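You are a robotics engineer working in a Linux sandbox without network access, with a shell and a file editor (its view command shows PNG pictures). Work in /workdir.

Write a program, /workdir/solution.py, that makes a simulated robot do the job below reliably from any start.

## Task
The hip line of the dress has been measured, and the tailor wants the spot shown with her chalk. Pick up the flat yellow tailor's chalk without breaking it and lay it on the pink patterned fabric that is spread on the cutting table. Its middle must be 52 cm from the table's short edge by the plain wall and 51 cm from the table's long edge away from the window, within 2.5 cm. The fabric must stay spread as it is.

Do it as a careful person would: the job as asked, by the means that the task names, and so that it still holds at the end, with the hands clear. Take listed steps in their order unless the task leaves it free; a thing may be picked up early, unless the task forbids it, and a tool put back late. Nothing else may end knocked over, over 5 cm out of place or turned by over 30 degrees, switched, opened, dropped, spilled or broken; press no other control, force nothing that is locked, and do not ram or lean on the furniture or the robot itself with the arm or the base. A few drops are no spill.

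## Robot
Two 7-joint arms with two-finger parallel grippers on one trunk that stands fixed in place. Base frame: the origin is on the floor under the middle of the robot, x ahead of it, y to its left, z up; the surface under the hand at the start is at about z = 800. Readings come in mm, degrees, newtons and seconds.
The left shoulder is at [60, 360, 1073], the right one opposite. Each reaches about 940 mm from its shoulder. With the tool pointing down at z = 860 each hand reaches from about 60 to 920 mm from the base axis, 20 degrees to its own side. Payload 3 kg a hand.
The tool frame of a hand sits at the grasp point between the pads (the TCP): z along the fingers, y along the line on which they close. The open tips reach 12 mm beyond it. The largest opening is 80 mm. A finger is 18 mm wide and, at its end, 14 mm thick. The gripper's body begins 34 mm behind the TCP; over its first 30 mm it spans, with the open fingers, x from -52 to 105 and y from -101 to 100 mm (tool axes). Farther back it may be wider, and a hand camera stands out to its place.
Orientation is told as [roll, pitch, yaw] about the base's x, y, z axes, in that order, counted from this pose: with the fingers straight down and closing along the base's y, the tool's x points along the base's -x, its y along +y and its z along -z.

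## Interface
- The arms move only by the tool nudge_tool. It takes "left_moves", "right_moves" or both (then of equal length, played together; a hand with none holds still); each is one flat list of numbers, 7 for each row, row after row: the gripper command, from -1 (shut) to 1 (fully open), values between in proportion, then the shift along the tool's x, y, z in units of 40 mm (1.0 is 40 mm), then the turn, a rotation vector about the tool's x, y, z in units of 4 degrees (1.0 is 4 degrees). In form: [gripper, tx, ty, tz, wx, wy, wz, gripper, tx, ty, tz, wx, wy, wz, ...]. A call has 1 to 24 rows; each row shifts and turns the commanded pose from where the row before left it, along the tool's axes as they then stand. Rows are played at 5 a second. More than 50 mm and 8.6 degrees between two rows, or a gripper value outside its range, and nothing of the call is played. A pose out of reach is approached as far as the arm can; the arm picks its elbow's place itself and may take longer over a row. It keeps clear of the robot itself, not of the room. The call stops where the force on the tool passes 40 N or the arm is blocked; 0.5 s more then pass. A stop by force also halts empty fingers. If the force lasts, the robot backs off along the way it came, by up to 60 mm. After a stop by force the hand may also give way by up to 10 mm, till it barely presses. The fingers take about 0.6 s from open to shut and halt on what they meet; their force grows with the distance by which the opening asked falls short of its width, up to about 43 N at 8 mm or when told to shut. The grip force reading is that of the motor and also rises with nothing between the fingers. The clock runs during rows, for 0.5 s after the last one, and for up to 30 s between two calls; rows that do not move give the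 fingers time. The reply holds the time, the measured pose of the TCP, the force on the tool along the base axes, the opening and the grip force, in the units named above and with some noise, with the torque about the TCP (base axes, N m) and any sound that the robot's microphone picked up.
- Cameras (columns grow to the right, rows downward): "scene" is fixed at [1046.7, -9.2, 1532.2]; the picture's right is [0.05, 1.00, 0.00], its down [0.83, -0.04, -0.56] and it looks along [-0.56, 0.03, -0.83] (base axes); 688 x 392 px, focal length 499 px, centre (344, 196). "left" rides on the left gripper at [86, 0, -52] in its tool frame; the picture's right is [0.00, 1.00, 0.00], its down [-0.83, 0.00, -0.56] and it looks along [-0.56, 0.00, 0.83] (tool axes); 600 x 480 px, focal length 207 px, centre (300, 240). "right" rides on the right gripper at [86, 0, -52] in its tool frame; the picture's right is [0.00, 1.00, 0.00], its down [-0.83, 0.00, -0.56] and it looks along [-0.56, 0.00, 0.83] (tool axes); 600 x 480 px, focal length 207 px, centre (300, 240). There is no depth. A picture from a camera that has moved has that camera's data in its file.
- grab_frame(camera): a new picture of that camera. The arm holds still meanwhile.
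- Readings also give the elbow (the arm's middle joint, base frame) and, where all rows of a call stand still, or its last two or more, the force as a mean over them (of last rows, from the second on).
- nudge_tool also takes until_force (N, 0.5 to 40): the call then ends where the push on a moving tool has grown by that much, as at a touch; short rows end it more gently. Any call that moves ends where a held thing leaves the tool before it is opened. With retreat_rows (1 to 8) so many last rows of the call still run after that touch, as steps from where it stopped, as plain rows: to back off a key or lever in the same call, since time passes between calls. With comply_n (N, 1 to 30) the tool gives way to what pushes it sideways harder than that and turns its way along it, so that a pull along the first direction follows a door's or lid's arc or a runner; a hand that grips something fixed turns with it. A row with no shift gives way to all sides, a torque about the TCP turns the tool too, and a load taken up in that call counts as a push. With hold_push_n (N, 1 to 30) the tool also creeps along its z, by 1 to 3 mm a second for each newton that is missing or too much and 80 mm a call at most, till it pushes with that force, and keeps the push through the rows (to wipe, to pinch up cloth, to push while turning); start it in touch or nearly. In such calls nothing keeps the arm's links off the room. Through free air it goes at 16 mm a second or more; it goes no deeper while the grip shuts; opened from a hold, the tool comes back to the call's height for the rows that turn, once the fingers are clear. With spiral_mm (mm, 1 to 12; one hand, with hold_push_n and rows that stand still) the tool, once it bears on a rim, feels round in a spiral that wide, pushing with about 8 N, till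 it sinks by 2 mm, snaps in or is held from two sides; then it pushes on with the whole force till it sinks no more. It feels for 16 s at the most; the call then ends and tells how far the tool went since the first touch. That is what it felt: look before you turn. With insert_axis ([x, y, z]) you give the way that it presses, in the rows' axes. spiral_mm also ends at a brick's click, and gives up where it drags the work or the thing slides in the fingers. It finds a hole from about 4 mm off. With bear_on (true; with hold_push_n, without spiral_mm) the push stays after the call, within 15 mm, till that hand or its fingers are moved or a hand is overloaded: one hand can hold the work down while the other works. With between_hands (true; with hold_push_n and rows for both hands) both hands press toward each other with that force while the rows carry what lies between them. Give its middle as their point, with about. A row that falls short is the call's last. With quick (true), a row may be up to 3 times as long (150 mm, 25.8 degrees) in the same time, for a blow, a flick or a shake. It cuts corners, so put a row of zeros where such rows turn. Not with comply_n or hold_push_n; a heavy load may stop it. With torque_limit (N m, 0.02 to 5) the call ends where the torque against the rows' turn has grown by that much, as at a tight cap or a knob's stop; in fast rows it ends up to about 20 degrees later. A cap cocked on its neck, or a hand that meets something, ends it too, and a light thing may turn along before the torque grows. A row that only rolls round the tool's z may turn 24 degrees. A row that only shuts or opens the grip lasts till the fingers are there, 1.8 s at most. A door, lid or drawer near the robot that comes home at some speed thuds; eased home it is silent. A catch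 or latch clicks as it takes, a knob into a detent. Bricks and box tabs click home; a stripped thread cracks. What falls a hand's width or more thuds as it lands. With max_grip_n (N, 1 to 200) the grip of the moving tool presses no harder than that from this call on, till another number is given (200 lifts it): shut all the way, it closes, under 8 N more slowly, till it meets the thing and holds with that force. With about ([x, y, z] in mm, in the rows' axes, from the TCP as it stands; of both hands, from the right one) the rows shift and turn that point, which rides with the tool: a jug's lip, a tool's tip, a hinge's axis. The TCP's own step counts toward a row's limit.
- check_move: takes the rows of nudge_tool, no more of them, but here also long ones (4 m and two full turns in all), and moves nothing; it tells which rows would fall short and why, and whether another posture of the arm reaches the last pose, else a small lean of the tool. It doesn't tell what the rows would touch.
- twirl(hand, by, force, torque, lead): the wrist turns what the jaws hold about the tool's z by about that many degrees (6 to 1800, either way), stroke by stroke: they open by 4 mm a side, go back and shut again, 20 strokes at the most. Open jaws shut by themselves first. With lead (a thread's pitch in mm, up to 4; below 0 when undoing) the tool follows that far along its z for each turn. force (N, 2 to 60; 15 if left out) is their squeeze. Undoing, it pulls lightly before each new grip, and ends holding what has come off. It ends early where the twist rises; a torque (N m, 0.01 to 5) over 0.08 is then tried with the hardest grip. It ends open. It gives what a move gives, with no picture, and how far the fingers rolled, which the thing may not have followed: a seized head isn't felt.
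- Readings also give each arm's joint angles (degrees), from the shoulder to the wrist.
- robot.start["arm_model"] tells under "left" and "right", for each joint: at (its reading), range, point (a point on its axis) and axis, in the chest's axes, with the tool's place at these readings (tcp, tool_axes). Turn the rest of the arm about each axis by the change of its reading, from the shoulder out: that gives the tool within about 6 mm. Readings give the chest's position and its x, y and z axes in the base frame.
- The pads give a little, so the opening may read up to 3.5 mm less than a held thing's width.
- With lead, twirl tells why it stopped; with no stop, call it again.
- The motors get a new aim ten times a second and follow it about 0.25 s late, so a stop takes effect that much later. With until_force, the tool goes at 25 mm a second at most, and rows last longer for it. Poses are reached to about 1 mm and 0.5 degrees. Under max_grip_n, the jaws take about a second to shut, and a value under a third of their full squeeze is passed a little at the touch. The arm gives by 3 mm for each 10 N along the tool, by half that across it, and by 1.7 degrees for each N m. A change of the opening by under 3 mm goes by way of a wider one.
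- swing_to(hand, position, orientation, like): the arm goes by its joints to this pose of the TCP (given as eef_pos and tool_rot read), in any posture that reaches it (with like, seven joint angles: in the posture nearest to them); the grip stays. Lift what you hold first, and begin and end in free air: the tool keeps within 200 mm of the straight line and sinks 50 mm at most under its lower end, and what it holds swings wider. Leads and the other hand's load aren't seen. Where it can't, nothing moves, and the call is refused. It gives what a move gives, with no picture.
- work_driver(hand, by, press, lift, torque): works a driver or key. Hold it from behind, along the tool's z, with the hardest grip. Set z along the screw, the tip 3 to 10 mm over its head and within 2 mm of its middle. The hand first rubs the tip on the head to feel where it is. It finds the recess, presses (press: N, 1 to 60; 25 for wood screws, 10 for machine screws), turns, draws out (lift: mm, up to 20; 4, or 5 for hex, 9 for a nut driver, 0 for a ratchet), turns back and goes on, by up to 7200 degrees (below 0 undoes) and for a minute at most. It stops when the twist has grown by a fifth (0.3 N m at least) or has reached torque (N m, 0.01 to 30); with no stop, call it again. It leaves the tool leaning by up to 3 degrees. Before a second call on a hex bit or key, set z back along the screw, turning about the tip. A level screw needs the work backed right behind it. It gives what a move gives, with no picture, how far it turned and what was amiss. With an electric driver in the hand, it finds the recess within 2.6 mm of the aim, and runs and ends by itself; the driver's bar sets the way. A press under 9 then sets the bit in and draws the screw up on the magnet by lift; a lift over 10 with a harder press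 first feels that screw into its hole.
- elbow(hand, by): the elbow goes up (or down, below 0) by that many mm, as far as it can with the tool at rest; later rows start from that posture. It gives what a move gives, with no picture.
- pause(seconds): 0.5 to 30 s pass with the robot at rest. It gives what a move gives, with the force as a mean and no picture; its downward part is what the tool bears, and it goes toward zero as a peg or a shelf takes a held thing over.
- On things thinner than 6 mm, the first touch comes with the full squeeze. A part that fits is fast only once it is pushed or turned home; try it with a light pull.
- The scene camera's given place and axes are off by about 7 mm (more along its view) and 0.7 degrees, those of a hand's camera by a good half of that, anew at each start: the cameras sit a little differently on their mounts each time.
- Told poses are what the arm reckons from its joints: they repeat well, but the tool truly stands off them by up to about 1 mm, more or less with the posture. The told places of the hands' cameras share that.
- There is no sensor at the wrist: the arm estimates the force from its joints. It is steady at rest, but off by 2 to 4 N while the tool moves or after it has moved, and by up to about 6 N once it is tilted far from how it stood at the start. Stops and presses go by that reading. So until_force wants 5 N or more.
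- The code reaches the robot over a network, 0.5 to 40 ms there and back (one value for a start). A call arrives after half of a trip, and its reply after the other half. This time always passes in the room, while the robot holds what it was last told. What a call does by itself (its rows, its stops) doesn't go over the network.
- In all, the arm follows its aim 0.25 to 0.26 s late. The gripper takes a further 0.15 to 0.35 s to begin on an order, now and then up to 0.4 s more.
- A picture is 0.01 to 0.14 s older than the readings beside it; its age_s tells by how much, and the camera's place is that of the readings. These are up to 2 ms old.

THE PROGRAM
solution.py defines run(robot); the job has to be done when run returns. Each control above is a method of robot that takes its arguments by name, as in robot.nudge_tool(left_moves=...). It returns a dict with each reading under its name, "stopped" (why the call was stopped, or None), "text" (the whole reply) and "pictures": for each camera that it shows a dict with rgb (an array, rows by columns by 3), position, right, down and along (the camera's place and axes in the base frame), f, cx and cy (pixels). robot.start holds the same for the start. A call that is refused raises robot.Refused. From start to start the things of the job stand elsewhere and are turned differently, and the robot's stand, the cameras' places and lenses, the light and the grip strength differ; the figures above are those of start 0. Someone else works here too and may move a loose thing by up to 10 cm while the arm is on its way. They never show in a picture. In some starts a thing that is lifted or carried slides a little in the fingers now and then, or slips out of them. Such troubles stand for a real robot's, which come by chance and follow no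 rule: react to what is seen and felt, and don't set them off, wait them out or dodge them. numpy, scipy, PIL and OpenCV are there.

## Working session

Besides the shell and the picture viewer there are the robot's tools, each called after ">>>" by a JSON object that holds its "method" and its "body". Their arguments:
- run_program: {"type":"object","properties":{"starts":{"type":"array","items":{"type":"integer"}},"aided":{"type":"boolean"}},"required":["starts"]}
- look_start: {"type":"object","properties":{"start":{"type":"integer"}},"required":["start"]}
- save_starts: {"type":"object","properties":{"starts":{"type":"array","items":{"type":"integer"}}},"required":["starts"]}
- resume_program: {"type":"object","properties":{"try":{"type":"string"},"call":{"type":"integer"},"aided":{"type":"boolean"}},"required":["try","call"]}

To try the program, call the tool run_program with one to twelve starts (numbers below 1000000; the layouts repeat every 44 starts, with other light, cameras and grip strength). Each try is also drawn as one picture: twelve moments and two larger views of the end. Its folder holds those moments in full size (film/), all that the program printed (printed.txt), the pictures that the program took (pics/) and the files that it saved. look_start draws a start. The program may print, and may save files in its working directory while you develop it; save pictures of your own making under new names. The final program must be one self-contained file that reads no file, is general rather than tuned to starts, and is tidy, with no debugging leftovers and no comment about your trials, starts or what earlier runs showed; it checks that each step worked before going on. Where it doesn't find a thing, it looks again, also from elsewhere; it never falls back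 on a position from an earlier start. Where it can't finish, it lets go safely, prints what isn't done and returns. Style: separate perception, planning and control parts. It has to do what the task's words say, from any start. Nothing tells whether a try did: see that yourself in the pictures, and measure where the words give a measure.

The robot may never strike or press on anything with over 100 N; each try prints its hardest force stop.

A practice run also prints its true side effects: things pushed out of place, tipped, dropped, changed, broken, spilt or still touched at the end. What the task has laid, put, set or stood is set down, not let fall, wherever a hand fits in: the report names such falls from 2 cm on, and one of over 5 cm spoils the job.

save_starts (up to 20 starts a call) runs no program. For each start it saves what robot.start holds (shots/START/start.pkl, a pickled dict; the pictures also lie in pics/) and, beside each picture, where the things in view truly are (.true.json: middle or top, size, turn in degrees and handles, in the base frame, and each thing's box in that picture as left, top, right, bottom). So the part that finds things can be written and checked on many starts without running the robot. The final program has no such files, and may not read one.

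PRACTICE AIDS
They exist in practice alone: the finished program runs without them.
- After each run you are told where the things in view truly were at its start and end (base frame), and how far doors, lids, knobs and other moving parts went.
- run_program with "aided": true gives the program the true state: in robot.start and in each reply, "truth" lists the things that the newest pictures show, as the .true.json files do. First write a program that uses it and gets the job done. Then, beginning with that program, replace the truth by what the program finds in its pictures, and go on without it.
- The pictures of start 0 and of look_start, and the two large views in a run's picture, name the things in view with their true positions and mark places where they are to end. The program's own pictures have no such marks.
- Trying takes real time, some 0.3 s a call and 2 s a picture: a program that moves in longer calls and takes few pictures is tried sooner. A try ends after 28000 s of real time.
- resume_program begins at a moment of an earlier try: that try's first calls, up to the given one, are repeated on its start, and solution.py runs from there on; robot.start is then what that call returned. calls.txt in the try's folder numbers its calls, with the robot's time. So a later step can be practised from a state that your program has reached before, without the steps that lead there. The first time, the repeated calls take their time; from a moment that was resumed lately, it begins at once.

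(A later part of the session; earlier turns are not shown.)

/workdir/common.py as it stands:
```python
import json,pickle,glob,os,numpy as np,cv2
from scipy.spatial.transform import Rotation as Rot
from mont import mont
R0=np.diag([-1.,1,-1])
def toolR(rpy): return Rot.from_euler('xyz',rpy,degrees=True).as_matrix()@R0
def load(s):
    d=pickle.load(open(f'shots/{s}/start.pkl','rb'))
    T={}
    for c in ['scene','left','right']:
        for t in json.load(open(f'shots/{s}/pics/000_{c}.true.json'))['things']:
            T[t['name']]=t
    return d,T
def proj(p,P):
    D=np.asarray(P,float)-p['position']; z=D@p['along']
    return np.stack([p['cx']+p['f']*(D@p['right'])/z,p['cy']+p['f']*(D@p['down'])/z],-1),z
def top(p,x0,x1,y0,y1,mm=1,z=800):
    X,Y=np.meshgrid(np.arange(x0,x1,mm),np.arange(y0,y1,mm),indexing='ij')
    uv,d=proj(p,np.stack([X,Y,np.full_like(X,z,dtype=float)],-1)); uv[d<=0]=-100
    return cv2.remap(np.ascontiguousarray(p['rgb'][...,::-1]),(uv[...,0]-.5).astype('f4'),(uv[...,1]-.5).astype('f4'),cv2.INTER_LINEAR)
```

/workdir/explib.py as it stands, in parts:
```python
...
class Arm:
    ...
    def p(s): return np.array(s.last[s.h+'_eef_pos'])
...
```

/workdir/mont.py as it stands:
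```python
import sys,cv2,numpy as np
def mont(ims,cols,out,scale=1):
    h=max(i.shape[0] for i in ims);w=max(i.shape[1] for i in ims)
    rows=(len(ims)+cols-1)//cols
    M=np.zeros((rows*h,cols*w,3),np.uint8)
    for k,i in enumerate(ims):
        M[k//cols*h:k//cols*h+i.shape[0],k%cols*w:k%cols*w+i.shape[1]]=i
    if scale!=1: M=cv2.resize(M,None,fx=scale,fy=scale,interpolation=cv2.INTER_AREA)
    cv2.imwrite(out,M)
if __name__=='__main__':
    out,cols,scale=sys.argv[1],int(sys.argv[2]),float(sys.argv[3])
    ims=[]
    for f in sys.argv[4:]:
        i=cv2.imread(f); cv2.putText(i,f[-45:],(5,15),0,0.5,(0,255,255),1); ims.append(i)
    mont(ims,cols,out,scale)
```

```bash
cd /workdir; for s in 5 16 4 0 2 7 13; do echo == $s; grep -A6 -E "^go .* 830\. ?\]" runs/005_start$s/printed.txt | grep -v fabric | head -6| sed -E 's/the commanded pose.*\[\] //; s/\[\] .*//; s/.size.*yaw/yaw/' | cut -c1-190; done; python3 -c "
from common import *
ims=[]
for s in (5,16,4):
    L=dict(pickle.load(open(f'runs/005_start{s}/log.pkl','rb')))
    for t in ('hover3','t','g'):
        ims.append(cv2.resize(L[t]['pictures']['right']['rgb'][240:400,150:450,::-1],None,fx=2,fy=2,interpolation=cv2.INTER_CUBIC))
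        print(s,t,[(x['centre'],x['tilt']) for x in L[t]['truth'] if 'chalk' in x['name']][:1],[x['top_z'] for x in L[t]['truth'] if 'fabric' in x['name']])
mont(ims,3,'pics/m1.png')
"
```

```text
== 5
go [ 788.1 -165.   830. ] -> 19.7 [ 788.8 -165.3  830.4] [0.4, 30.0, -164.8] F [0.7, -1.1, 0.3] w 80.0 0.2 None 
go [ 788.1 -165.   821. ] -> 21.1 [ 787.7 -165.2  820.8] [-0.2, 29.9, -165.1] F [0.3, 0.6, 0.9] w 80.0 0.0 None 
go [ 787.7 -165.2  808.8] -> 22.5 [ 787.8 -165.1  819.7] [-0.2, 29.9, -165.1] F [2.3, 0.4, -0.9] w 80.0 0.0 stopped in row 4 (right hand): the force on the tool changed by as much as was ask
go [ 787.8 -165.1  820.9] -> 23.2 [ 787.7 -165.1  820.8] [-0.2, 29.9, -165.1] F [0.0, 0.0, -0.8] w 80.0 0.0 None 
28.8 [ 786.8 -165.3  825.5] [0.4, 30.0, -164.8] F [1.1, 0.1, 2.4] w 0.0 8.3 stopped in row 2 (right hand): the force on the tool passed its limit at 40 N (the readings are from after the sto
{'name': 'yellow tailor chalk', 'centre': [7447.0, -652.0, -59996.0], yaw': -167.0, 'tilt': 7, 'foot_top_z': [-60004.0, -59987.0]}
== 16
go [ 780.2 -120.3  830. ] -> 19.1 [ 779.9 -121.1  829.6] [-0.1, 30.0, -161.6] F [0.9, -0.8, 0.8] w 80.1 0.1 None 
go [ 780.2 -120.3  821. ] -> 20.2 [ 779.4 -120.2  821. ] [-0.1, 30.0, -161.6] F [1.0, 0.7, 0.5] w 80.1 0.0 None 
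go [ 779.4 -120.2  809. ] -> 23.2 [ 780.5 -120.   816.4] [-0.1, 30.0, -161.6] F [0.6, -0.5, 1.7] w 80.1 0.1 stopped in row 12 (right hand): the force on the tool changed by as much as was as
go [ 780.5 -120.   817.6] -> 24.0 [ 780.5 -120.   817.3] [-0.1, 30.0, -161.6] F [0.1, -0.2, 1.3] w 80.1 0.0 None 
29.7 [ 780.3 -119.3  821.6] [0.3, 30.2, -161.8] F [-3.5, -1.3, 12.9] w 10.1 7.1 None 
{'name': 'yellow tailor chalk', 'centre': [801.0, -115.0, 805.0], yaw': -34.0, 'tilt': 4, 'foot_top_z': [799.0, 812.0]}
== 4
go [800.3 -43.6 830. ] -> 19.3 [800.6 -42.9 829.9] [0.0, 30.1, -156.9] F [-0.1, 0.7, -0.8] w 80.0 0.0 None 
go [800.3 -43.6 821. ] -> 20.5 [800.9 -43.9 820.8] [0.0, 30.0, -156.9] F [-0.6, 1.1, -1.3] w 80.0 0.0 None 
go [800.9 -43.9 808.8] -> 24.1 [801.1 -43.9 816.5] [0.0, 30.0, -156.9] F [-0.5, 0.9, -0.4] w 80.0 0.0 stopped in row 15 (right hand): the force on the tool changed by as much as was asked; [
go [801.1 -43.9 817.7] -> 24.9 [801.2 -43.6 817. ] [0.0, 30.0, -156.9] F [-0.3, 1.4, -1.2] w 80.0 0.0 None 
28.0 [801.2 -43.5 817. ] [0.0, 30.0, -156.9] F [-0.5, 1.3, -1.4] w 52.6 5.0 None 
{'name': 'yellow tailor chalk', 'centre': [806.0, -45.0, 805.0], yaw': -29.0, 'tilt': 1, 'foot_top_z': [801.0, 810.0]}
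== 0
go [790.3 -46.6 830. ] -> 19.9 [790.4 -47.1 830.1] [0.1, 29.8, -156.6] F [-0.6, -1.5, 1.2] w 80.1 0.0 None 
go [790.3 -46.6 821. ] -> 21.4 [790.4 -46.4 820. ] [0.1, 29.7, -157.1] F [-0.2, -0.5, 1.0] w 80.1 0.1 None 
go [790.4 -46.4 808. ] -> 24.1 [790.6 -46.5 817.1] [0.1, 29.8, -157.1] F [-0.9, -1.4, 1.7] w 80.1 0.1 stopped in row 11 (right hand): the force on the tool changed by as much as was asked; [
go [790.6 -46.5 818.3] -> 24.9 [790.3 -46.4 817.9] [0.1, 29.7, -157.1] F [-0.6, -1.2, 1.0] w 80.1 0.0 None 
29.0 [791.1 -46.8 818.1] [0.3, 30.1, -157.0] F [-0.4, -0.8, 0.0] w 53.8 7.6 None 
{'name': 'yellow tailor chalk', 'centre': [794.0, -44.0, 805.0], yaw': 139.0, 'tilt': 0, 'foot_top_z': [801.0, 809.0]}
== 2
go [ 890.1 -140.   830. ] -> 20.5 [ 890.3 -140.6  830. ] [0.0, 30.2, -165.0] F [-1.5, -0.6, 1.2] w 80.0 0.1 None 
go [ 890.1 -140.   821. ] -> 21.9 [ 890.2 -139.5  821.5] [0.1, 29.8, -164.9] F [-0.9, -0.9, 0.5] w 80.0 0.0 None 
go [ 890.2 -139.5  809.5] -> 24.9 [ 890.4 -140.2  816.8] [0.1, 29.8, -164.9] F [-0.6, -1.0, 1.0] w 80.0 0.0 stopped in row 12 (right hand): the force on the tool changed by as much as was as
go [ 890.4 -140.2  818. ] -> 25.6 [ 890.2 -140.1  817.8] [0.1, 29.8, -164.9] F [-0.7, -0.6, 0.6] w 80.0 0.0 None 
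29.2 [ 890.1 -140.1  817.8] [0.2, 29.8, -164.9] F [-0.8, -0.6, 0.7] w 52.4 8.4 None 
{'name': 'yellow tailor chalk', 'centre': [895.0, -142.0, 805.0], yaw': -5.0, 'tilt': 1, 'foot_top_z': [801.0, 809.0]}
== 7
go [639.7  29.8 830. ] -> 19.4 [639.5  29.3 829.8] [-0.5, 30.0, -146.2] F [-1.1, -1.9, 0.5] w 79.9 0.0 None 
go [639.7  29.8 821. ] -> 20.6 [639.3  30.4 820.8] [0.0, 29.8, -145.9] F [-1.3, -1.3, 0.7] w 79.9 0.0 None 
go [639.3  30.4 808.8] -> 23.2 [639.2  30.5 816.8] [0.1, 29.8, -145.9] F [-0.2, -1.4, 2.4] w 79.9 0.1 stopped in row 10 (right hand): the force on the tool changed by as much as was asked; [
go [639.2  30.5 818. ] -> 23.9 [640.3  30.7 817.5] [0.0, 29.8, -145.9] F [-1.3, -1.8, 1.1] w 79.9 0.0 None 
26.9 [639.9  30.9 817.7] [0.2, 30.2, -146.2] F [-1.5, -1.5, 0.6] w 52.1 5.8 None 
{'name': 'yellow tailor chalk', 'centre': [640.0, 36.0, 805.0], yaw': 66.0, 'tilt': 2, 'foot_top_z': [800.0, 810.0]}
== 13
go [849.2 -87.3 830. ] -> 20.2 [849.5 -87.2 829.8] [-0.1, 30.0, -161.2] F [-2.2, -0.1, -2.0] w 79.9 0.2 None 
go [849.2 -87.3 821. ] -> 21.4 [849.  -87.1 821.2] [-0.1, 30.1, -161.2] F [-3.7, 1.1, -1.1] w 79.9 0.1 None 
go [849.  -87.1 809.2] -> 23.8 [848.6 -87.3 817.7] [-0.1, 30.0, -161.2] F [-4.6, 0.2, -2.4] w 79.9 0.1 stopped in row 9 (right hand): the force on the tool changed by as much as was asked; [
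go [848.6 -87.3 818.9] -> 24.6 [848.4 -87.3 818.7] [-0.1, 30.0, -161.2] F [-3.6, 1.7, -2.4] w 79.9 0.0 None 
27.5 [848.2 -87.1 818.5] [0.0, 30.0, -160.7] F [-3.0, 1.2, -1.4] w 52.6 6.5 None 
{'name': 'yellow tailor chalk', 'centre': [853.0, -84.0, 805.0], yaw': 125.0, 'tilt': 0, 'foot_top_z': [801.0, 809.0]}
5 hover3 [([792.0, -164.0, 805.0], 0)] [802.0]
5 t [([792.0, -164.0, 805.0], 0)] [802.0]
5 g [([7447.0, -652.0, -59996.0], 7)] [802.0]
16 hover3 [([784.0, -119.0, 805.0], 0)] [802.0]
16 t [([784.0, -119.0, 805.0], 0)] [802.0]
16 g [([801.0, -115.0, 805.0], 4)] [810.0]
4 hover3 [([804.0, -42.0, 805.0], 0)] [802.0]
4 t [([805.0, -42.0, 805.0], 0)] [802.0]
4 g [([806.0, -45.0, 805.0], 1)] [802.0]
```

View /workdir/pics/m1.png

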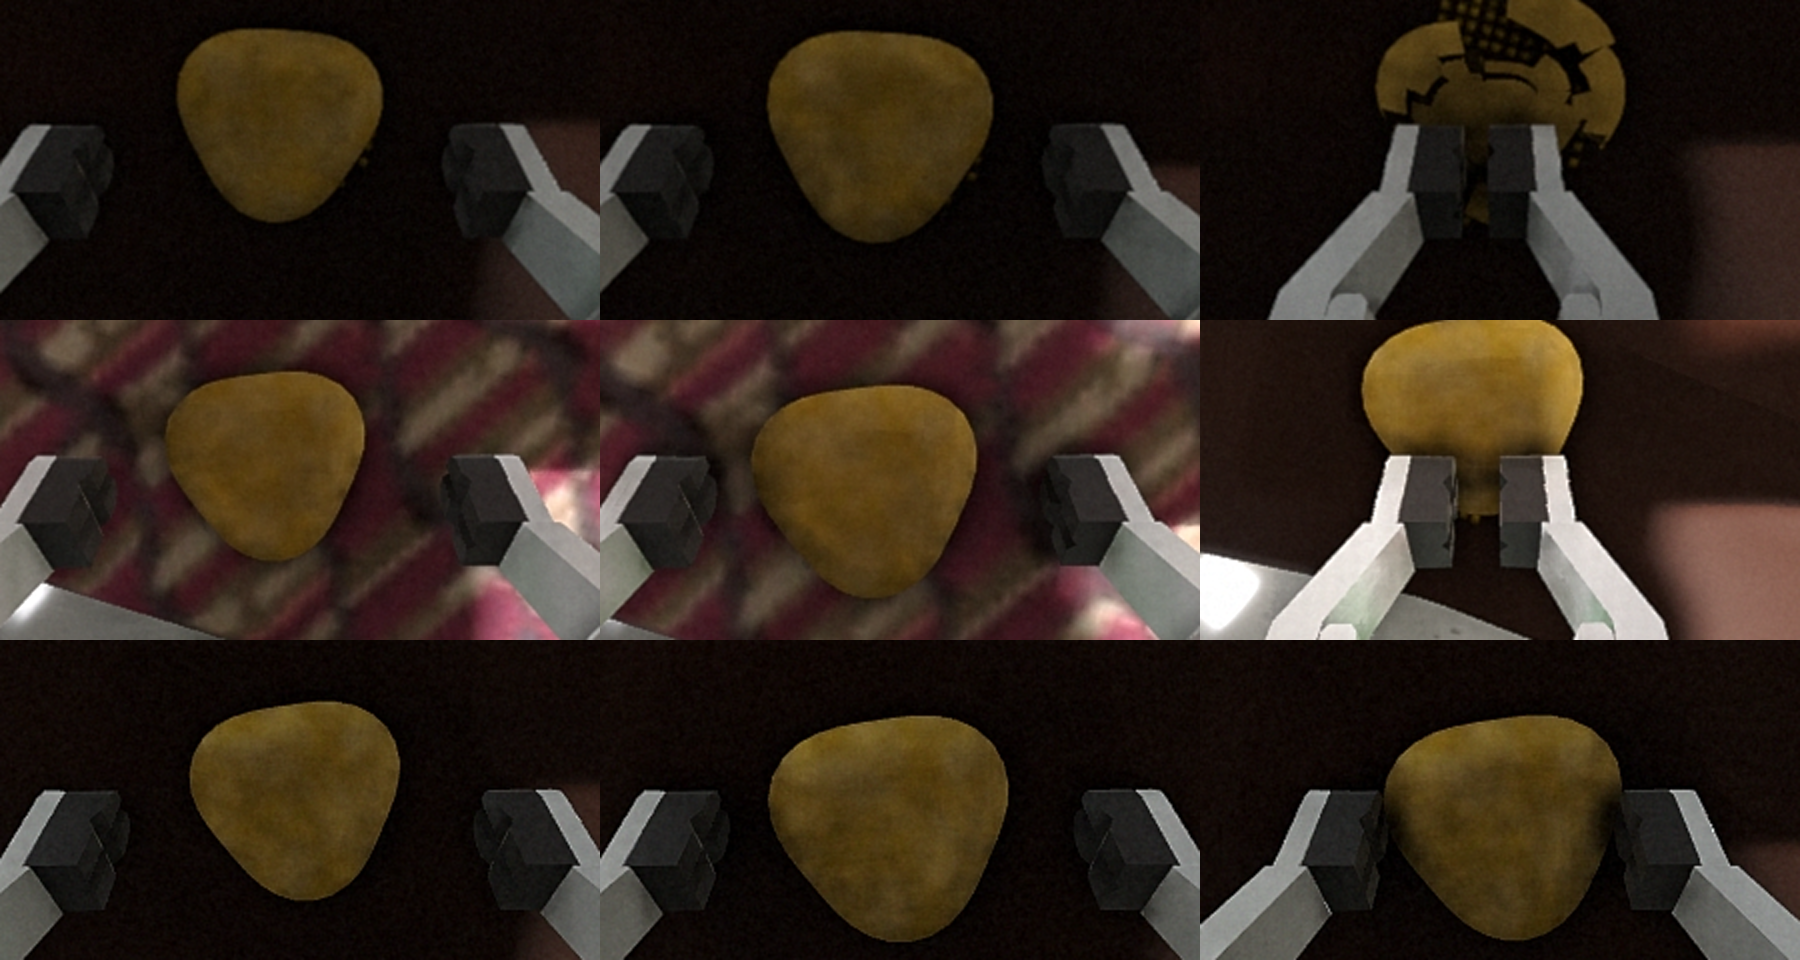

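```bash
cd /workdir; python3 -c "
from common import *
ims=[];tops=[]
S=[0,2,3,4,5,7,8,9,10,13,16,18]
for s in S:
    L=dict(pickle.load(open(f'runs/005_start{s}/log.pkl','rb')))
    P=[L[t]['pictures']['right'] for t in ('s0','s60','s120','s180')]
    m=np.max([p['rgb'] for p in P],0)
    ims.append(cv2.resize(m[270:390,150:450,::-1],None,fx=2,fy=2,interpolation=cv2.INTER_CUBIC))
    if s in (2,9,16):
        tops+=[top(p,50,900,-650,250,2.25) for p in P]
mont(ims,3,'pics/m1.png'); mont(tops,4,'pics/m2.png')
"
```

```text
(no output)
```

View /workdir/pics/m1.png

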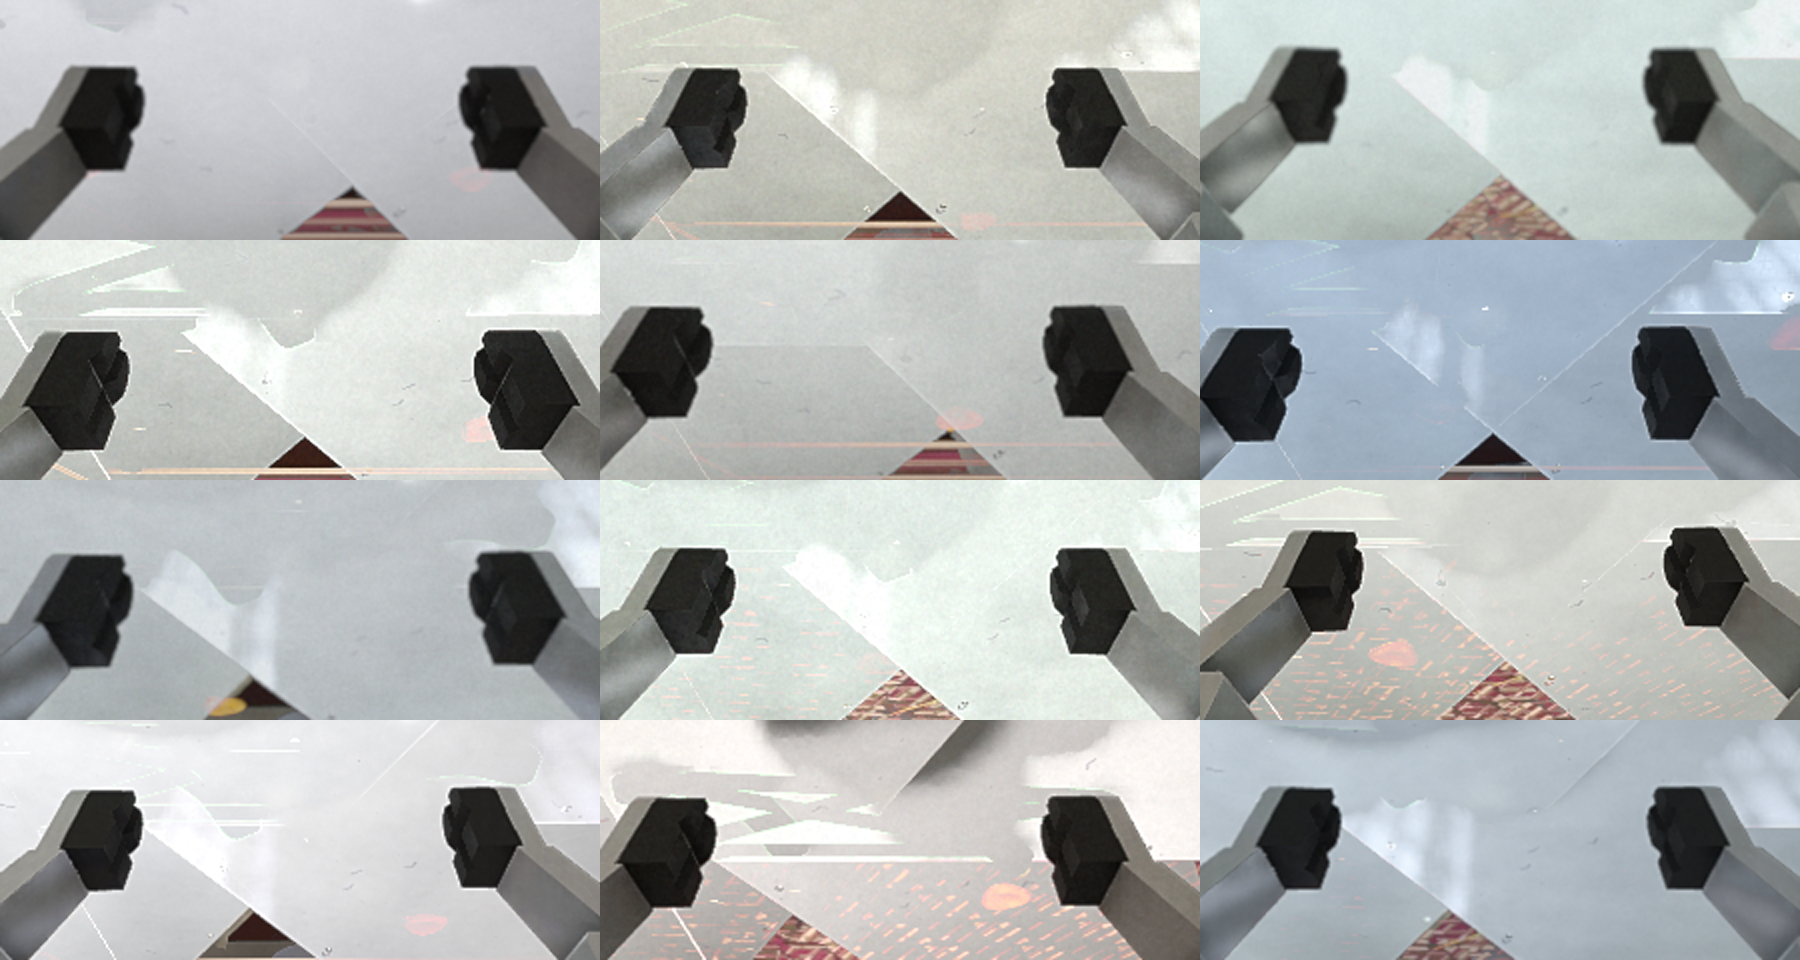

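View /workdir/pics/m2.png

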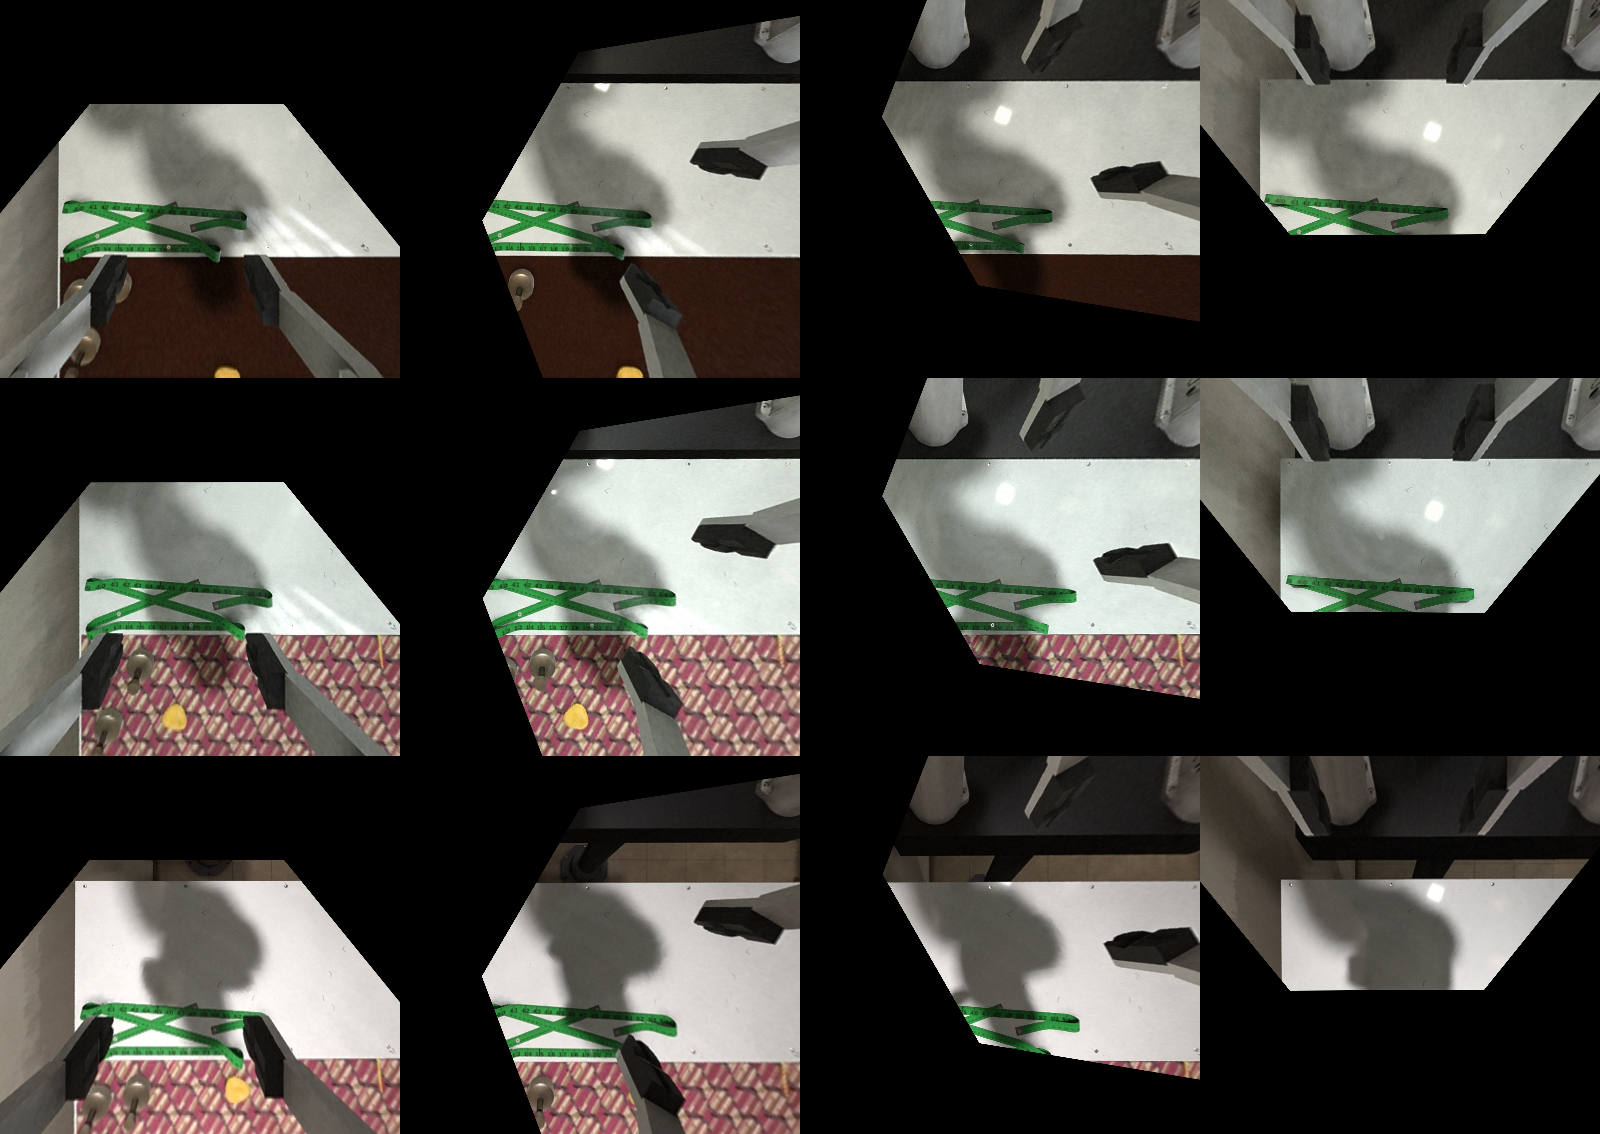

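```bash
cd /workdir; python3 -c "
from common import *
ims=[]
S=[0,2,3,4,5,7,8,9,10,13,16,18]
for s in (3,8,9,10,18,5):
    L=dict(pickle.load(open(f'runs/005_start{s}/log.pkl','rb')))
    c=load(s)[1]['yellow tailor chalk']['centre']
    for t in ('insp','hover'):
        ims.append(top(L[t]['pictures']['right'],c[0]-220,c[0]+160,c[1]-240,c[1]+160,1,805))
mont(ims,4,'pics/m1.png')
A=[]
for s in range(20):
    d,T=load(s); c=T['yellow tailor chalk']['centre']
    P=[('scene',d['pictures']['scene'],d['pictures']['scene'])]
    if s in S:
        L=dict(pickle.load(open(f'runs/005_start{s}/log.pkl','rb'))); P+=[(t,L[t]['pictures']['right'],d['pictures']['right']) for t in ('insp','hover3') if t in L]
    o=''
    for n,p,q in P:
        im=q['rgb'].reshape(-1,3).astype(float); m=im.min(1); ok=(m>np.percentile(m,60))&(im.max(1)<250); w=np.median(im[ok]/im[ok].mean(1,keepdims=True),0)
        t=top(p,c[0]-14,c[0]+14,c[1]-14,c[1]+14,1,807)[...,::-1].reshape(-1,3)/w
        h=cv2.cvtColor((t[None]/255).astype('f4'),cv2.COLOR_RGB2HSV)[0]
        o+=' | %s H%.0f-%.0f S%.2f-%.2f V%.2f'%(n,*np.percentile(h[:,0],[2,98]),*np.percentile(h[:,1],[2,98]),np.median(h[:,2]))
    print(s,o)
"
```

```text
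0  | scene H40-43 S0.52-0.70 V0.89 | insp H40-43 S0.60-0.81 V0.41 | hover3 H38-41 S0.63-0.83 V0.35
1  | scene H40-43 S0.52-0.70 V0.89
2  | scene H13-42 S0.49-0.85 V0.84 | insp H38-44 S0.62-0.83 V0.39 | hover3 H37-43 S0.63-0.85 V0.34
3  | scene H39-42 S0.63-0.82 V0.44 | insp H40-43 S0.64-0.81 V0.42
4  | scene H40-44 S0.51-0.71 V0.85 | insp H38-43 S0.65-0.85 V0.37 | hover3 H36-43 S0.64-0.86 V0.31
5  | scene H36-41 S0.64-0.83 V0.35 | insp H38-42 S0.61-0.82 V0.39 | hover3 H37-43 S0.62-0.87 V0.27
6  | scene H24-43 S0.52-0.77 V0.68
7  | scene H38-42 S0.55-0.74 V0.66 | insp H38-42 S0.62-0.79 V0.41 | hover3 H38-41 S0.62-0.80 V0.33
8  | scene H17-44 S0.46-0.91 V0.85 | insp H37-40 S0.68-0.86 V0.32
9  | scene H9-352 S0.36-0.79 V0.41 | insp H39-44 S0.64-0.82 V0.44
10  | scene H23-45 S0.46-0.71 V0.87 | insp H37-40 S0.68-0.86 V0.35
11  | scene H38-41 S0.65-0.86 V0.30
12  | scene H2-358 S0.34-0.68 V0.30
13  | scene H40-43 S0.51-0.71 V0.97 | insp H38-41 S0.64-0.81 V0.42 | hover3 H37-41 S0.63-0.82 V0.38
14  | scene H38-43 S0.55-0.85 V0.41
15  | scene H40-45 S0.53-0.81 V0.56
16  | scene H16-44 S0.26-0.72 V0.87 | insp H37-41 S0.67-0.85 V0.32 | hover3 H37-41 S0.66-0.86 V0.34
17  | scene H35-43 S0.54-0.77 V0.53
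18  | scene H3-358 S0.25-0.75 V0.27 | insp H38-41 S0.64-0.81 V0.36
19  | scene H13-43 S0.58-1.00 V0.35
```

View /workdir/pics/m1.png

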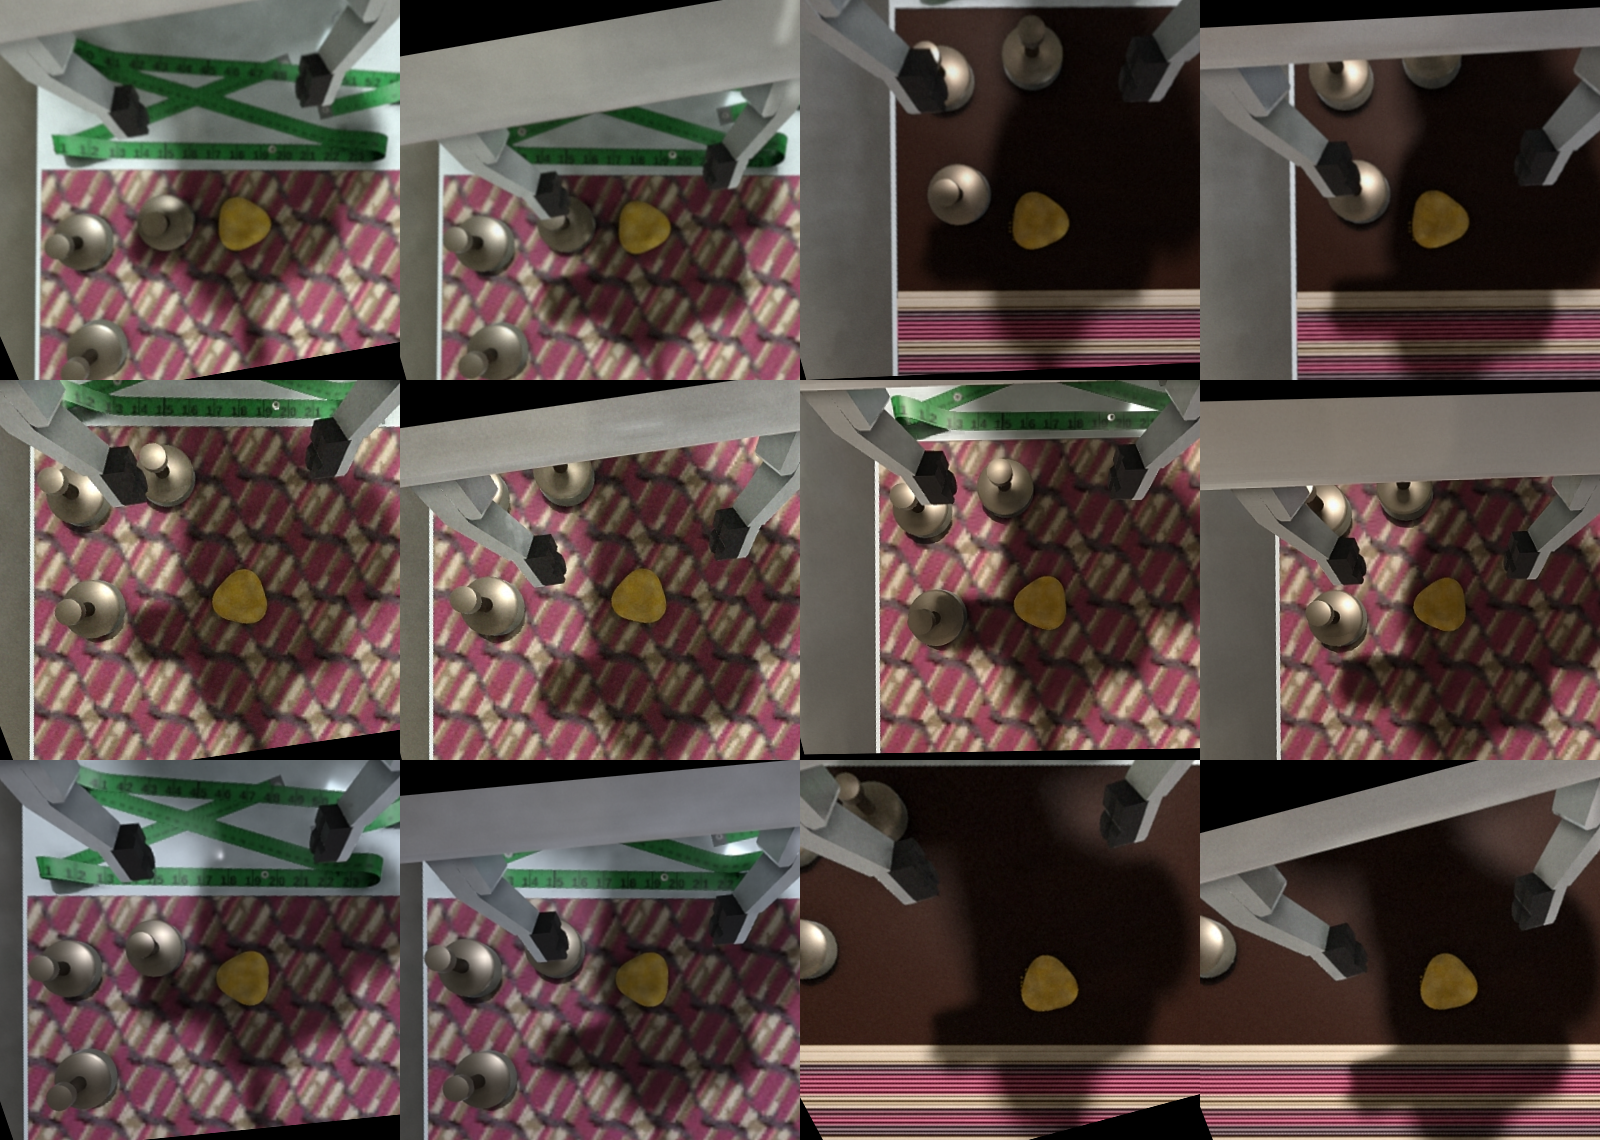

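```bash
mkdir -p /workdir/src; cd /workdir; cat > src/a_head.py <<'E'
"""Lay the tailor's chalk on the fabric at a spot measured from two edges of the table.

Lengths are in mm, angles in degrees, forces in newtons; places are in the base frame.
"""
from dataclasses import dataclass
from itertools import product

import cv2
import numpy as np
from scipy import ndimage
from scipy.optimize import least_squares
from scipy.spatial.transform import Rotation

# The job
FROM_SHORT_EDGE = 520.0
FROM_LONG_EDGE = 510.0
TOLERANCE = 25.0
CLOSE_ENOUGH = 12.0         # leaves the rest of the tolerance to the measuring error

# The things
TABLE_Z = 800.0
FABRIC_Z = TABLE_Z + 2.0
CHALK_Z = TABLE_Z + 5.0     # height of the chalk's thin rim
CHALK_WIDTH = 53.0          # from a corner to the opposite side
CHALK_OUTLINE = (26.4, 2.6, 0.4)    # mean radius, 3rd and 6th harmonic of the rounded triangle
WEIGHT_RADIUS = 28.0
WEIGHT_STEPS = ((29.0, 14.0), (20.0, 20.0), (13.0, 41.0))   # (radius, height): base to knob
TAPE_HEIGHT = 20.0

# The hand, in its tool frame
FULL_OPENING = 80.0
TIP_LENGTH = 12.0
FINGER_HALF_WIDTH = 9.0
PAD_TIP_EDGE = (9.0, 5.0, 12.0)     # y counts outward from the gripping face
PAD_INNERMOST = (-6.0, 0.0, 8.0)

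UP = np.array([0.0, 0.0, 1.0])
FINGERS_DOWN = np.diag([-1.0, 1.0, -1.0])


class Setback(Exception):
    """A step did not work; the job can be taken up again from a fresh look."""


class Unfinished(Exception):
    """The job cannot be finished."""


def direction(angle):
    return np.array([np.cos(np.radians(angle)), np.sin(np.radians(angle))])


def bearing(vector):
    return float(np.degrees(np.arctan2(vector[1], vector[0])))


def wrap(angle, period=360.0):
    return (angle + period / 2) % period - period / 2


def at_height(xy, z):
    return np.array([xy[0], xy[1], z], float)


def finger_corners(opening, side):
    """Corners of one finger (side is +1 or -1) in the tool frame: tip first, then root."""
    sections = ((FINGER_HALF_WIDTH, (0.0, 14.0), TIP_LENGTH), (11.0, (6.0, 28.0), -34.0))
    return np.array([(sign * x, side * (opening / 2 + y), z)
                     for x, ys, z in sections for sign in (-1, 1) for y in ys])


E
cat > src/b_perc.py <<'E'
# --------------------------------------------------------------------------- perception

@dataclass
class Grid:
    """A raster on a level plane: rows run along x, columns along y."""
    origin: np.ndarray
    shape: tuple
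    step: float

    @classmethod
    def spanning(cls, low, high, step):
        low, high = np.asarray(low, float), np.asarray(high, float)
        return cls(low, tuple(np.round((high - low) / step).astype(int) + 1), step)

    def places(self):
        return self.place_of(np.moveaxis(np.indices(self.shape), 0, -1))

    def place_of(self, cells):
        return self.origin + self.step * np.asarray(cells, float)

    def disc(self, radius):
        size = 2 * int(round(radius / self.step)) + 1
        return cv2.getStructuringElement(cv2.MORPH_ELLIPSE, (size, size))


@dataclass
class Mount:
    """How a camera truly sits, against its told place, in its own axes."""
    shift: tuple = (0.0, 0.0, 0.0)
    roll: float = 0.0


class View:
    """A white-balanced picture with its camera."""

    def __init__(self, picture, white, mount):
        axes = np.array([picture["right"], picture["down"], picture["along"]], float).T
        self.position = np.asarray(picture["position"], float) + axes @ mount.shift
        self.axes = axes @ Rotation.from_euler("z", mount.roll, degrees=True).as_matrix()
        self.focal = picture["f"]
        self.centre = np.array([picture["cx"], picture["cy"]]) - 0.5
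        self.rgb = np.asarray(picture["rgb"])
        self.white = white
        self.clear = np.ones(self.rgb.shape[:2], np.uint8)

    def project(self, points):
        local = (points - self.position) @ self.axes
        return self.centre + self.focal * local[..., :2] / np.maximum(local[..., 2:], 1.0)

    def hide_hand(self, tcp, axes, opening):
        """Mark the pixels that show the camera's own gripper."""
        for side in (-1, 1):
            corners = self.project(tcp + finger_corners(opening, side) @ axes.T)
            cv2.fillConvexPoly(self.clear, cv2.convexHull(np.round(corners).astype(np.int32)), 0)
        self.clear[int(self.project(tcp + axes @ (18.0, 0.0, -34.0))[1]):] = 0
        self.clear = cv2.erode(self.clear, np.ones((7, 7), np.uint8))

    def from_above(self, grid, z):
        """The plane at height z as seen from straight above, and which cells are seen."""
        points = np.dstack([grid.places(), np.full(grid.shape, z)])
        pixels = np.clip(self.project(points), -9, 9999).astype(np.float32)
        rgb = cv2.remap((self.rgb / (255.0 * self.white)).astype(np.float32), pixels, None,
                        cv2.INTER_LINEAR, borderMode=cv2.BORDER_REPLICATE)
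        return rgb, cv2.remap(self.clear, pixels, None, cv2.INTER_NEAREST) > 0


def white_of(pictures):
    """A camera's colour cast, from the pale surfaces (table, robot) in its pictures."""
    pixels = np.concatenate([np.asarray(p["rgb"])[::3, ::3].reshape(-1, 3) for p in pictures])
    pixels = pixels[pixels.max(axis=1) < 250].astype(float) + 1.0
    pale = pixels[pixels.min(axis=1) >= np.percentile(pixels.min(axis=1), 70)]
    return np.median(pale / pale.mean(axis=1, keepdims=True), axis=0)


def hue_saturation_value(rgb):
    return cv2.split(cv2.cvtColor(rgb, cv2.COLOR_RGB2HSV))


def pad_extremes(brightness, near, side):
    """(innermost column, top row) of the black finger pad close to the pixel `near`."""
    zoom, reach = 4, 55
    corner = np.round(near).astype(int) - reach
    patch = brightness[corner[1]:corner[1] + 2 * reach, corner[0]:corner[0] + 2 * reach]
    patch = cv2.resize(patch, None, fx=zoom, fy=zoom, interpolation=cv2.INTER_LINEAR)
    smooth = cv2.blur(patch, (15 * zoom, 15 * zoom))
    darkest = np.unravel_index(np.argmin(smooth), smooth.shape)
    dark = (patch < (smooth[darkest] + np.percentile(patch, 60)) / 2).astype(np.uint8)
    dark = cv2.morphologyEx(dark, cv2.MORPH_OPEN, np.ones((4 * zoom + 1,) * 2, np.uint8))
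    labels, _ = ndimage.label(dark)
    rows, columns = np.nonzero(labels == labels[darkest])
    inner = columns.min() if side > 0 else columns.max() + 1
    return corner + np.array([inner, rows.min()]) / zoom - 0.5


def find_mount(pictures, tcp, axes, opening):
    """A hand camera's mount from where its own pads show, or None if that is implausible.

    The pictures have one opening and different backgrounds, so that only the pads are
    dark in all of them. The tool's pose is that of the last picture.
    """
    brightness = np.max([np.mean(p["rgb"], axis=2) for p in pictures], axis=0).astype(np.float32)

    def expected(values, side):
        view = View(pictures[-1], np.ones(3), Mount(values[:3], values[3]))
        points = (np.array([PAD_INNERMOST, PAD_TIP_EDGE]) + (0, opening / 2, 0)) * (1, side, 1)
        return np.diag(view.project(tcp + points @ axes.T))

    seen = {side: pad_extremes(brightness, expected(np.zeros(4), side) + (15 * side, 15), side)
            for side in (-1, 1)}
    fit = least_squares(lambda v: np.concatenate([expected(v, s) - seen[s] for s in seen]),
                        np.zeros(4)).x
    if np.linalg.norm(fit[:3]) > 22.0 or abs(fit[3]) > 2.0:
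        return None
    return Mount(tuple(fit[:3]), fit[3])


@dataclass
class Chalk:
    middle: np.ndarray
    corner: float       # bearing of one of its three corners
    size: float         # against the chalk's known size
    misfit: float       # how far the outline typically lies off the chalk's shape


def fit_outline(points):
    """The rounded triangle that fits the points of an outline best."""
    def misses(values):
        rays = points - values[:2]
        angles = np.arctan2(rays[:, 1], rays[:, 0]) - values[2]
        radii = sum(r * np.cos(3 * k * angles) for k, r in enumerate(CHALK_OUTLINE))
        return np.linalg.norm(rays, axis=1) - values[3] * radii

    middle = (points.min(axis=0) + points.max(axis=0)) / 2
    fit = min((least_squares(misses, [*middle, angle, 1.0], loss="cauchy", f_scale=0.8,
                             x_scale=(1.0, 1.0, 0.2, 0.04))
               for angle in (0.0, 0.7, 1.4)), key=lambda f: f.cost)
    return Chalk(fit.x[:2], float(np.degrees(fit.x[2])), fit.x[3],
                 float(np.percentile(np.abs(fit.fun), 75)))


def yellow_outlines(view, grid, z):
    """Outlines of the yellow patches that are about as large as the chalk."""
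    rgb, seen = view.from_above(grid, z)
    hue, saturation, value = hue_saturation_value(cv2.GaussianBlur(rgb, (0, 0), 0.7))
    yellow = seen & (hue > 29) & (hue < 62) & (value > 0.1) & (saturation > 0.56 - 0.16 * value)
    yellow = cv2.morphologyEx(ndimage.binary_fill_holes(yellow).astype(np.uint8),
                              cv2.MORPH_OPEN, grid.disc(6.0))
    in_the_open = cv2.erode(seen.astype(np.uint8), np.ones((5, 5), np.uint8), borderValue=0)
    for contour in cv2.findContours(yellow, cv2.RETR_EXTERNAL, cv2.CHAIN_APPROX_NONE)[0]:
        cells = contour[:, 0, ::-1]
        true_edge = in_the_open[cells[:, 0], cells[:, 1]] > 0
        share = cv2.contourArea(contour) * grid.step ** 2 / (np.pi * CHALK_OUTLINE[0] ** 2)
        if 0.45 < share < 1.8 and true_edge.mean() > 0.55:
            yield grid.place_of(cells[true_edge])


def find_chalk(view, z=CHALK_Z):
    """The chalk, taken to lie level at height z, or None if the view does not show it."""
    def best_in(grid):
        fits = [fit_outline(points) for points in yellow_outlines(view, grid, z)]
        fits = [f for f in fits if 0.72 < f.size < 1.3 and f.misfit < 3.5]
        return min(fits, key=lambda f: f.misfit + 10 * abs(f.size - 1), default=None)

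    rough = best_in(Grid.spanning((200, -650), (1150, 600), 2.0))
    return rough and best_in(Grid.spanning(rough.middle - 55, rough.middle + 55, 0.5))


@dataclass
class Edge:
    """A straight edge of the table; `inward` is its normal toward the table's middle."""
    inward: np.ndarray
    offset: float

    def distance(self, xy):
        return np.asarray(xy) @ self.inward - self.offset


def edge_points(view, grid, axis):
    """Places where, going along the axis, something darker gives way to the white table top."""
    rgb, seen = view.from_above(grid, TABLE_Z)
    rgb = ndimage.uniform_filter1d(rgb, 5, axis=1 - axis)
    hue, saturation, _ = hue_saturation_value(rgb)
    brightness = rgb.mean(axis=2)

    def ahead(image, length):
        return np.roll(image, -int(round(length / grid.step)), axis=axis)

    rise = ndimage.gaussian_filter1d(np.log(brightness + 0.1), 1.5, axis=axis, order=1) / grid.step
    tape = (hue > 90) & (hue < 170) & (saturation > 0.4) & (brightness > 0.1)
    usable = ndimage.minimum_filter(seen & ~tape, int(16 / grid.step), mode="constant")
    white = (saturation < 0.2) & (brightness > 0.25)
    peak = rise == ndimage.maximum_filter1d(rise, int(30 / grid.step), axis=axis)
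    sharp = rise - np.maximum(np.maximum(ahead(rise, 7), ahead(rise, -7)), 0) > 0.012
    found = peak & sharp & usable & ahead(white, 6) & ahead(white, 15) & ahead(white, 30)
    return grid.place_of(np.argwhere(found))


def find_edge(views, grid, axis):
    """The table's edge that faces against the given base axis, or None."""
    points = np.concatenate([edge_points(view, grid, axis) for view in views])
    if len(points) == 0:
        return None
    best_votes, edge = 0, None
    for turn in np.arange(-20.0, 20.1, 0.5):
        inward = direction(90.0 * axis + turn)
        offsets = np.sort(points @ inward)
        votes = np.searchsorted(offsets, offsets + 3.0) - np.searchsorted(offsets, offsets - 3.0)
        if votes.max() > best_votes:
            best_votes, edge = votes.max(), Edge(inward, offsets[votes.argmax()])
    if best_votes * grid.step < 200.0:
        return None
    for _ in range(2):
        near = points[np.abs(edge.distance(points)) < 6.0]
        normal = np.linalg.eigh(np.cov(near.T))[1][:, 0]
        normal *= np.sign(normal[axis])
        edge = Edge(normal, near.mean(axis=0) @ normal)
    return edge


@dataclass
class Table:
    long_edge: Edge     # at the robot, away from the window
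    short_edge: Edge    # on the robot's right, by the plain wall


def find_table(views):
    long_edge = find_edge(views, Grid.spanning((60, -550), (600, 400), 1.0), axis=0)
    short_edge = find_edge(views, Grid.spanning((100, -750), (800, -250), 1.0), axis=1)
    if not long_edge or not short_edge or abs(long_edge.inward @ short_edge.inward) > 0.05:
        return None
    return Table(long_edge, short_edge)


def find_obstacles(view, table, around):
    """Pattern weights and tape measure near a place, as upright cylinders (x, y, radius, top)."""
    grid = Grid.spanning(around - 260, around + 260, 1.5)
    rgb, seen = view.from_above(grid, TABLE_Z + 8.0)
    seen &= table.short_edge.distance(grid.places()) > 8.0
    hue, saturation, value = hue_saturation_value(cv2.GaussianBlur(rgb, (0, 0), 0.7))
    warm_grey = (hue > 17) & (hue < 75) & (saturation > 0.08) & (saturation < 0.55)
    metal = ndimage.binary_fill_holes(seen & warm_grey & (value > 0.06)) & (saturation < 0.55)
    metal &= warm_grey | (saturation < 0.2)
    disc = grid.disc(WEIGHT_RADIUS).astype(np.float32)
    metal_share, seen_share = (cv2.filter2D(m.astype(np.float32), -1, disc / disc.sum(),
                                            borderType=cv2.BORDER_CONSTANT) for m in (metal, seen))
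    score = metal_share + 0.55 * (1.0 - seen_share)
    obstacles = []
    while score.max() > 0.72:
        cell = np.unravel_index(np.argmax(score), score.shape)
        obstacles += [(*grid.place_of(cell), r, TABLE_Z + h) for r, h in WEIGHT_STEPS]
        cv2.circle(score, (int(cell[1]), int(cell[0])), int(1.5 * WEIGHT_RADIUS / grid.step), 0, -1)
    tape = seen & (hue > 90) & (hue < 170) & (saturation > 0.4) & (value > 0.1)
    for cell in 6 * np.argwhere(ndimage.binary_erosion(tape)[::6, ::6]):
        obstacles.append((*grid.place_of(cell), 6.0, TABLE_Z + TAPE_HEIGHT))
    return np.array(obstacles).reshape(-1, 4)


E
cat src/a_head.py src/b_perc.py > perc.py
cat > t1.py <<'E'
from common import *
import perc as P,time
np.set_printoptions(precision=1,suppress=True,linewidth=200)
S=[0,2,3,4,5,7,8,9,10,13,16,18]
D={}
for s in S:
    L=dict(pickle.load(open(f'runs/005_start{s}/log.pkl','rb')))
    def pose(t): r=L[t]['read']; return np.array(r['right_eef_pos']),toolR(r['right_tool_rot']),r['right_width']
    tags=('s0','s60','s120','s180')
    pics=[L[t]['pictures']['right'] for t in tags]
    w=P.white_of(pics); m=P.find_mount(pics,*pose('s180'))
    def view(t): v=P.View(L[t]['pictures']['right'],w,m); v.hide_hand(*pose(t)); return v
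    t0=time.time();tb=P.find_table([view(t) for t in tags]);t1=time.time()-t0
    d,T=load(s); g=np.array(T['cutting table']['top'][:2])-(95,168)
    print(s,np.array(m.shift),round(m.roll,2),'edges %.1f %.1f ang %.2f %.2f'%(tb.long_edge.distance(g)-510,tb.short_edge.distance(g)-520,P.bearing(tb.long_edge.inward),P.bearing(tb.short_edge.inward)-90),end=' ')
    for t in ('insp','hover','t'):
        if t not in L: continue
        tr=[x for x in L[t]['truth'] if 'chalk' in x['name']][0]
        c=P.find_chalk(view(t))
        print('|',t,c and (c.middle-tr['centre'][:2]),c and '%.0f %.2f %.1f'%(P.wrap(c.corner-tr['yaw'],120),c.size,c.misfit),end=' ')
    o=P.find_obstacles(view('insp'),tb,np.array(T['yellow tailor chalk']['centre'][:2]))
    print('\n    W',(o[o[:,2]==29][:,:2]-g+(690,50)).round().tolist(),len(o))
E
python3 t1.py
```

```text
0 [-0.1 -2.5 -2.7] 0.05 edges -2.9 5.0 ang -0.12 -0.80 | insp [5.3 0.7] 1 1.08 0.6 | hover [ 4.5 -0.2] 1 1.06 0.7 | t [ 4.4 -0.4] 0 1.05 0.5 
    W [] 2
2 [ 0.7 -5.3 -8.2] -0.04 edges 0.1 5.9 ang 0.18 -0.55 | insp [-0.1  1.8] -1 1.04 0.5 | hover [-0.8  1.4] -0 1.05 0.4 | t [-1.   1.2] 0 1.04 0.5 
    W [] 0
3 [ 1.1 -0.1 -9. ] -0.05 edges -3.8 0.4 ang -0.09 0.17 | insp [5.7 1. ] 3 1.05 0.6 Traceback (most recent call last):
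  File "/workdir/t1.py", line 19, in <module>
    c=P.find_chalk(view(t))
                   ~~~~^^^
  File "/workdir/t1.py", line 12, in view
    def view(t): v=P.View(L[t]['pictures']['right'],w,m); v.hide_hand(*pose(t)); return v
                                                                       ~~~~^^^
  File "/workdir/t1.py", line 8, in pose
    def pose(t): r=L[t]['read']; return np.array(r['right_eef_pos']),toolR(r['right_tool_rot']),r['right_width']
                   ~~~~^^^^^^^^
KeyError: 'read'
```

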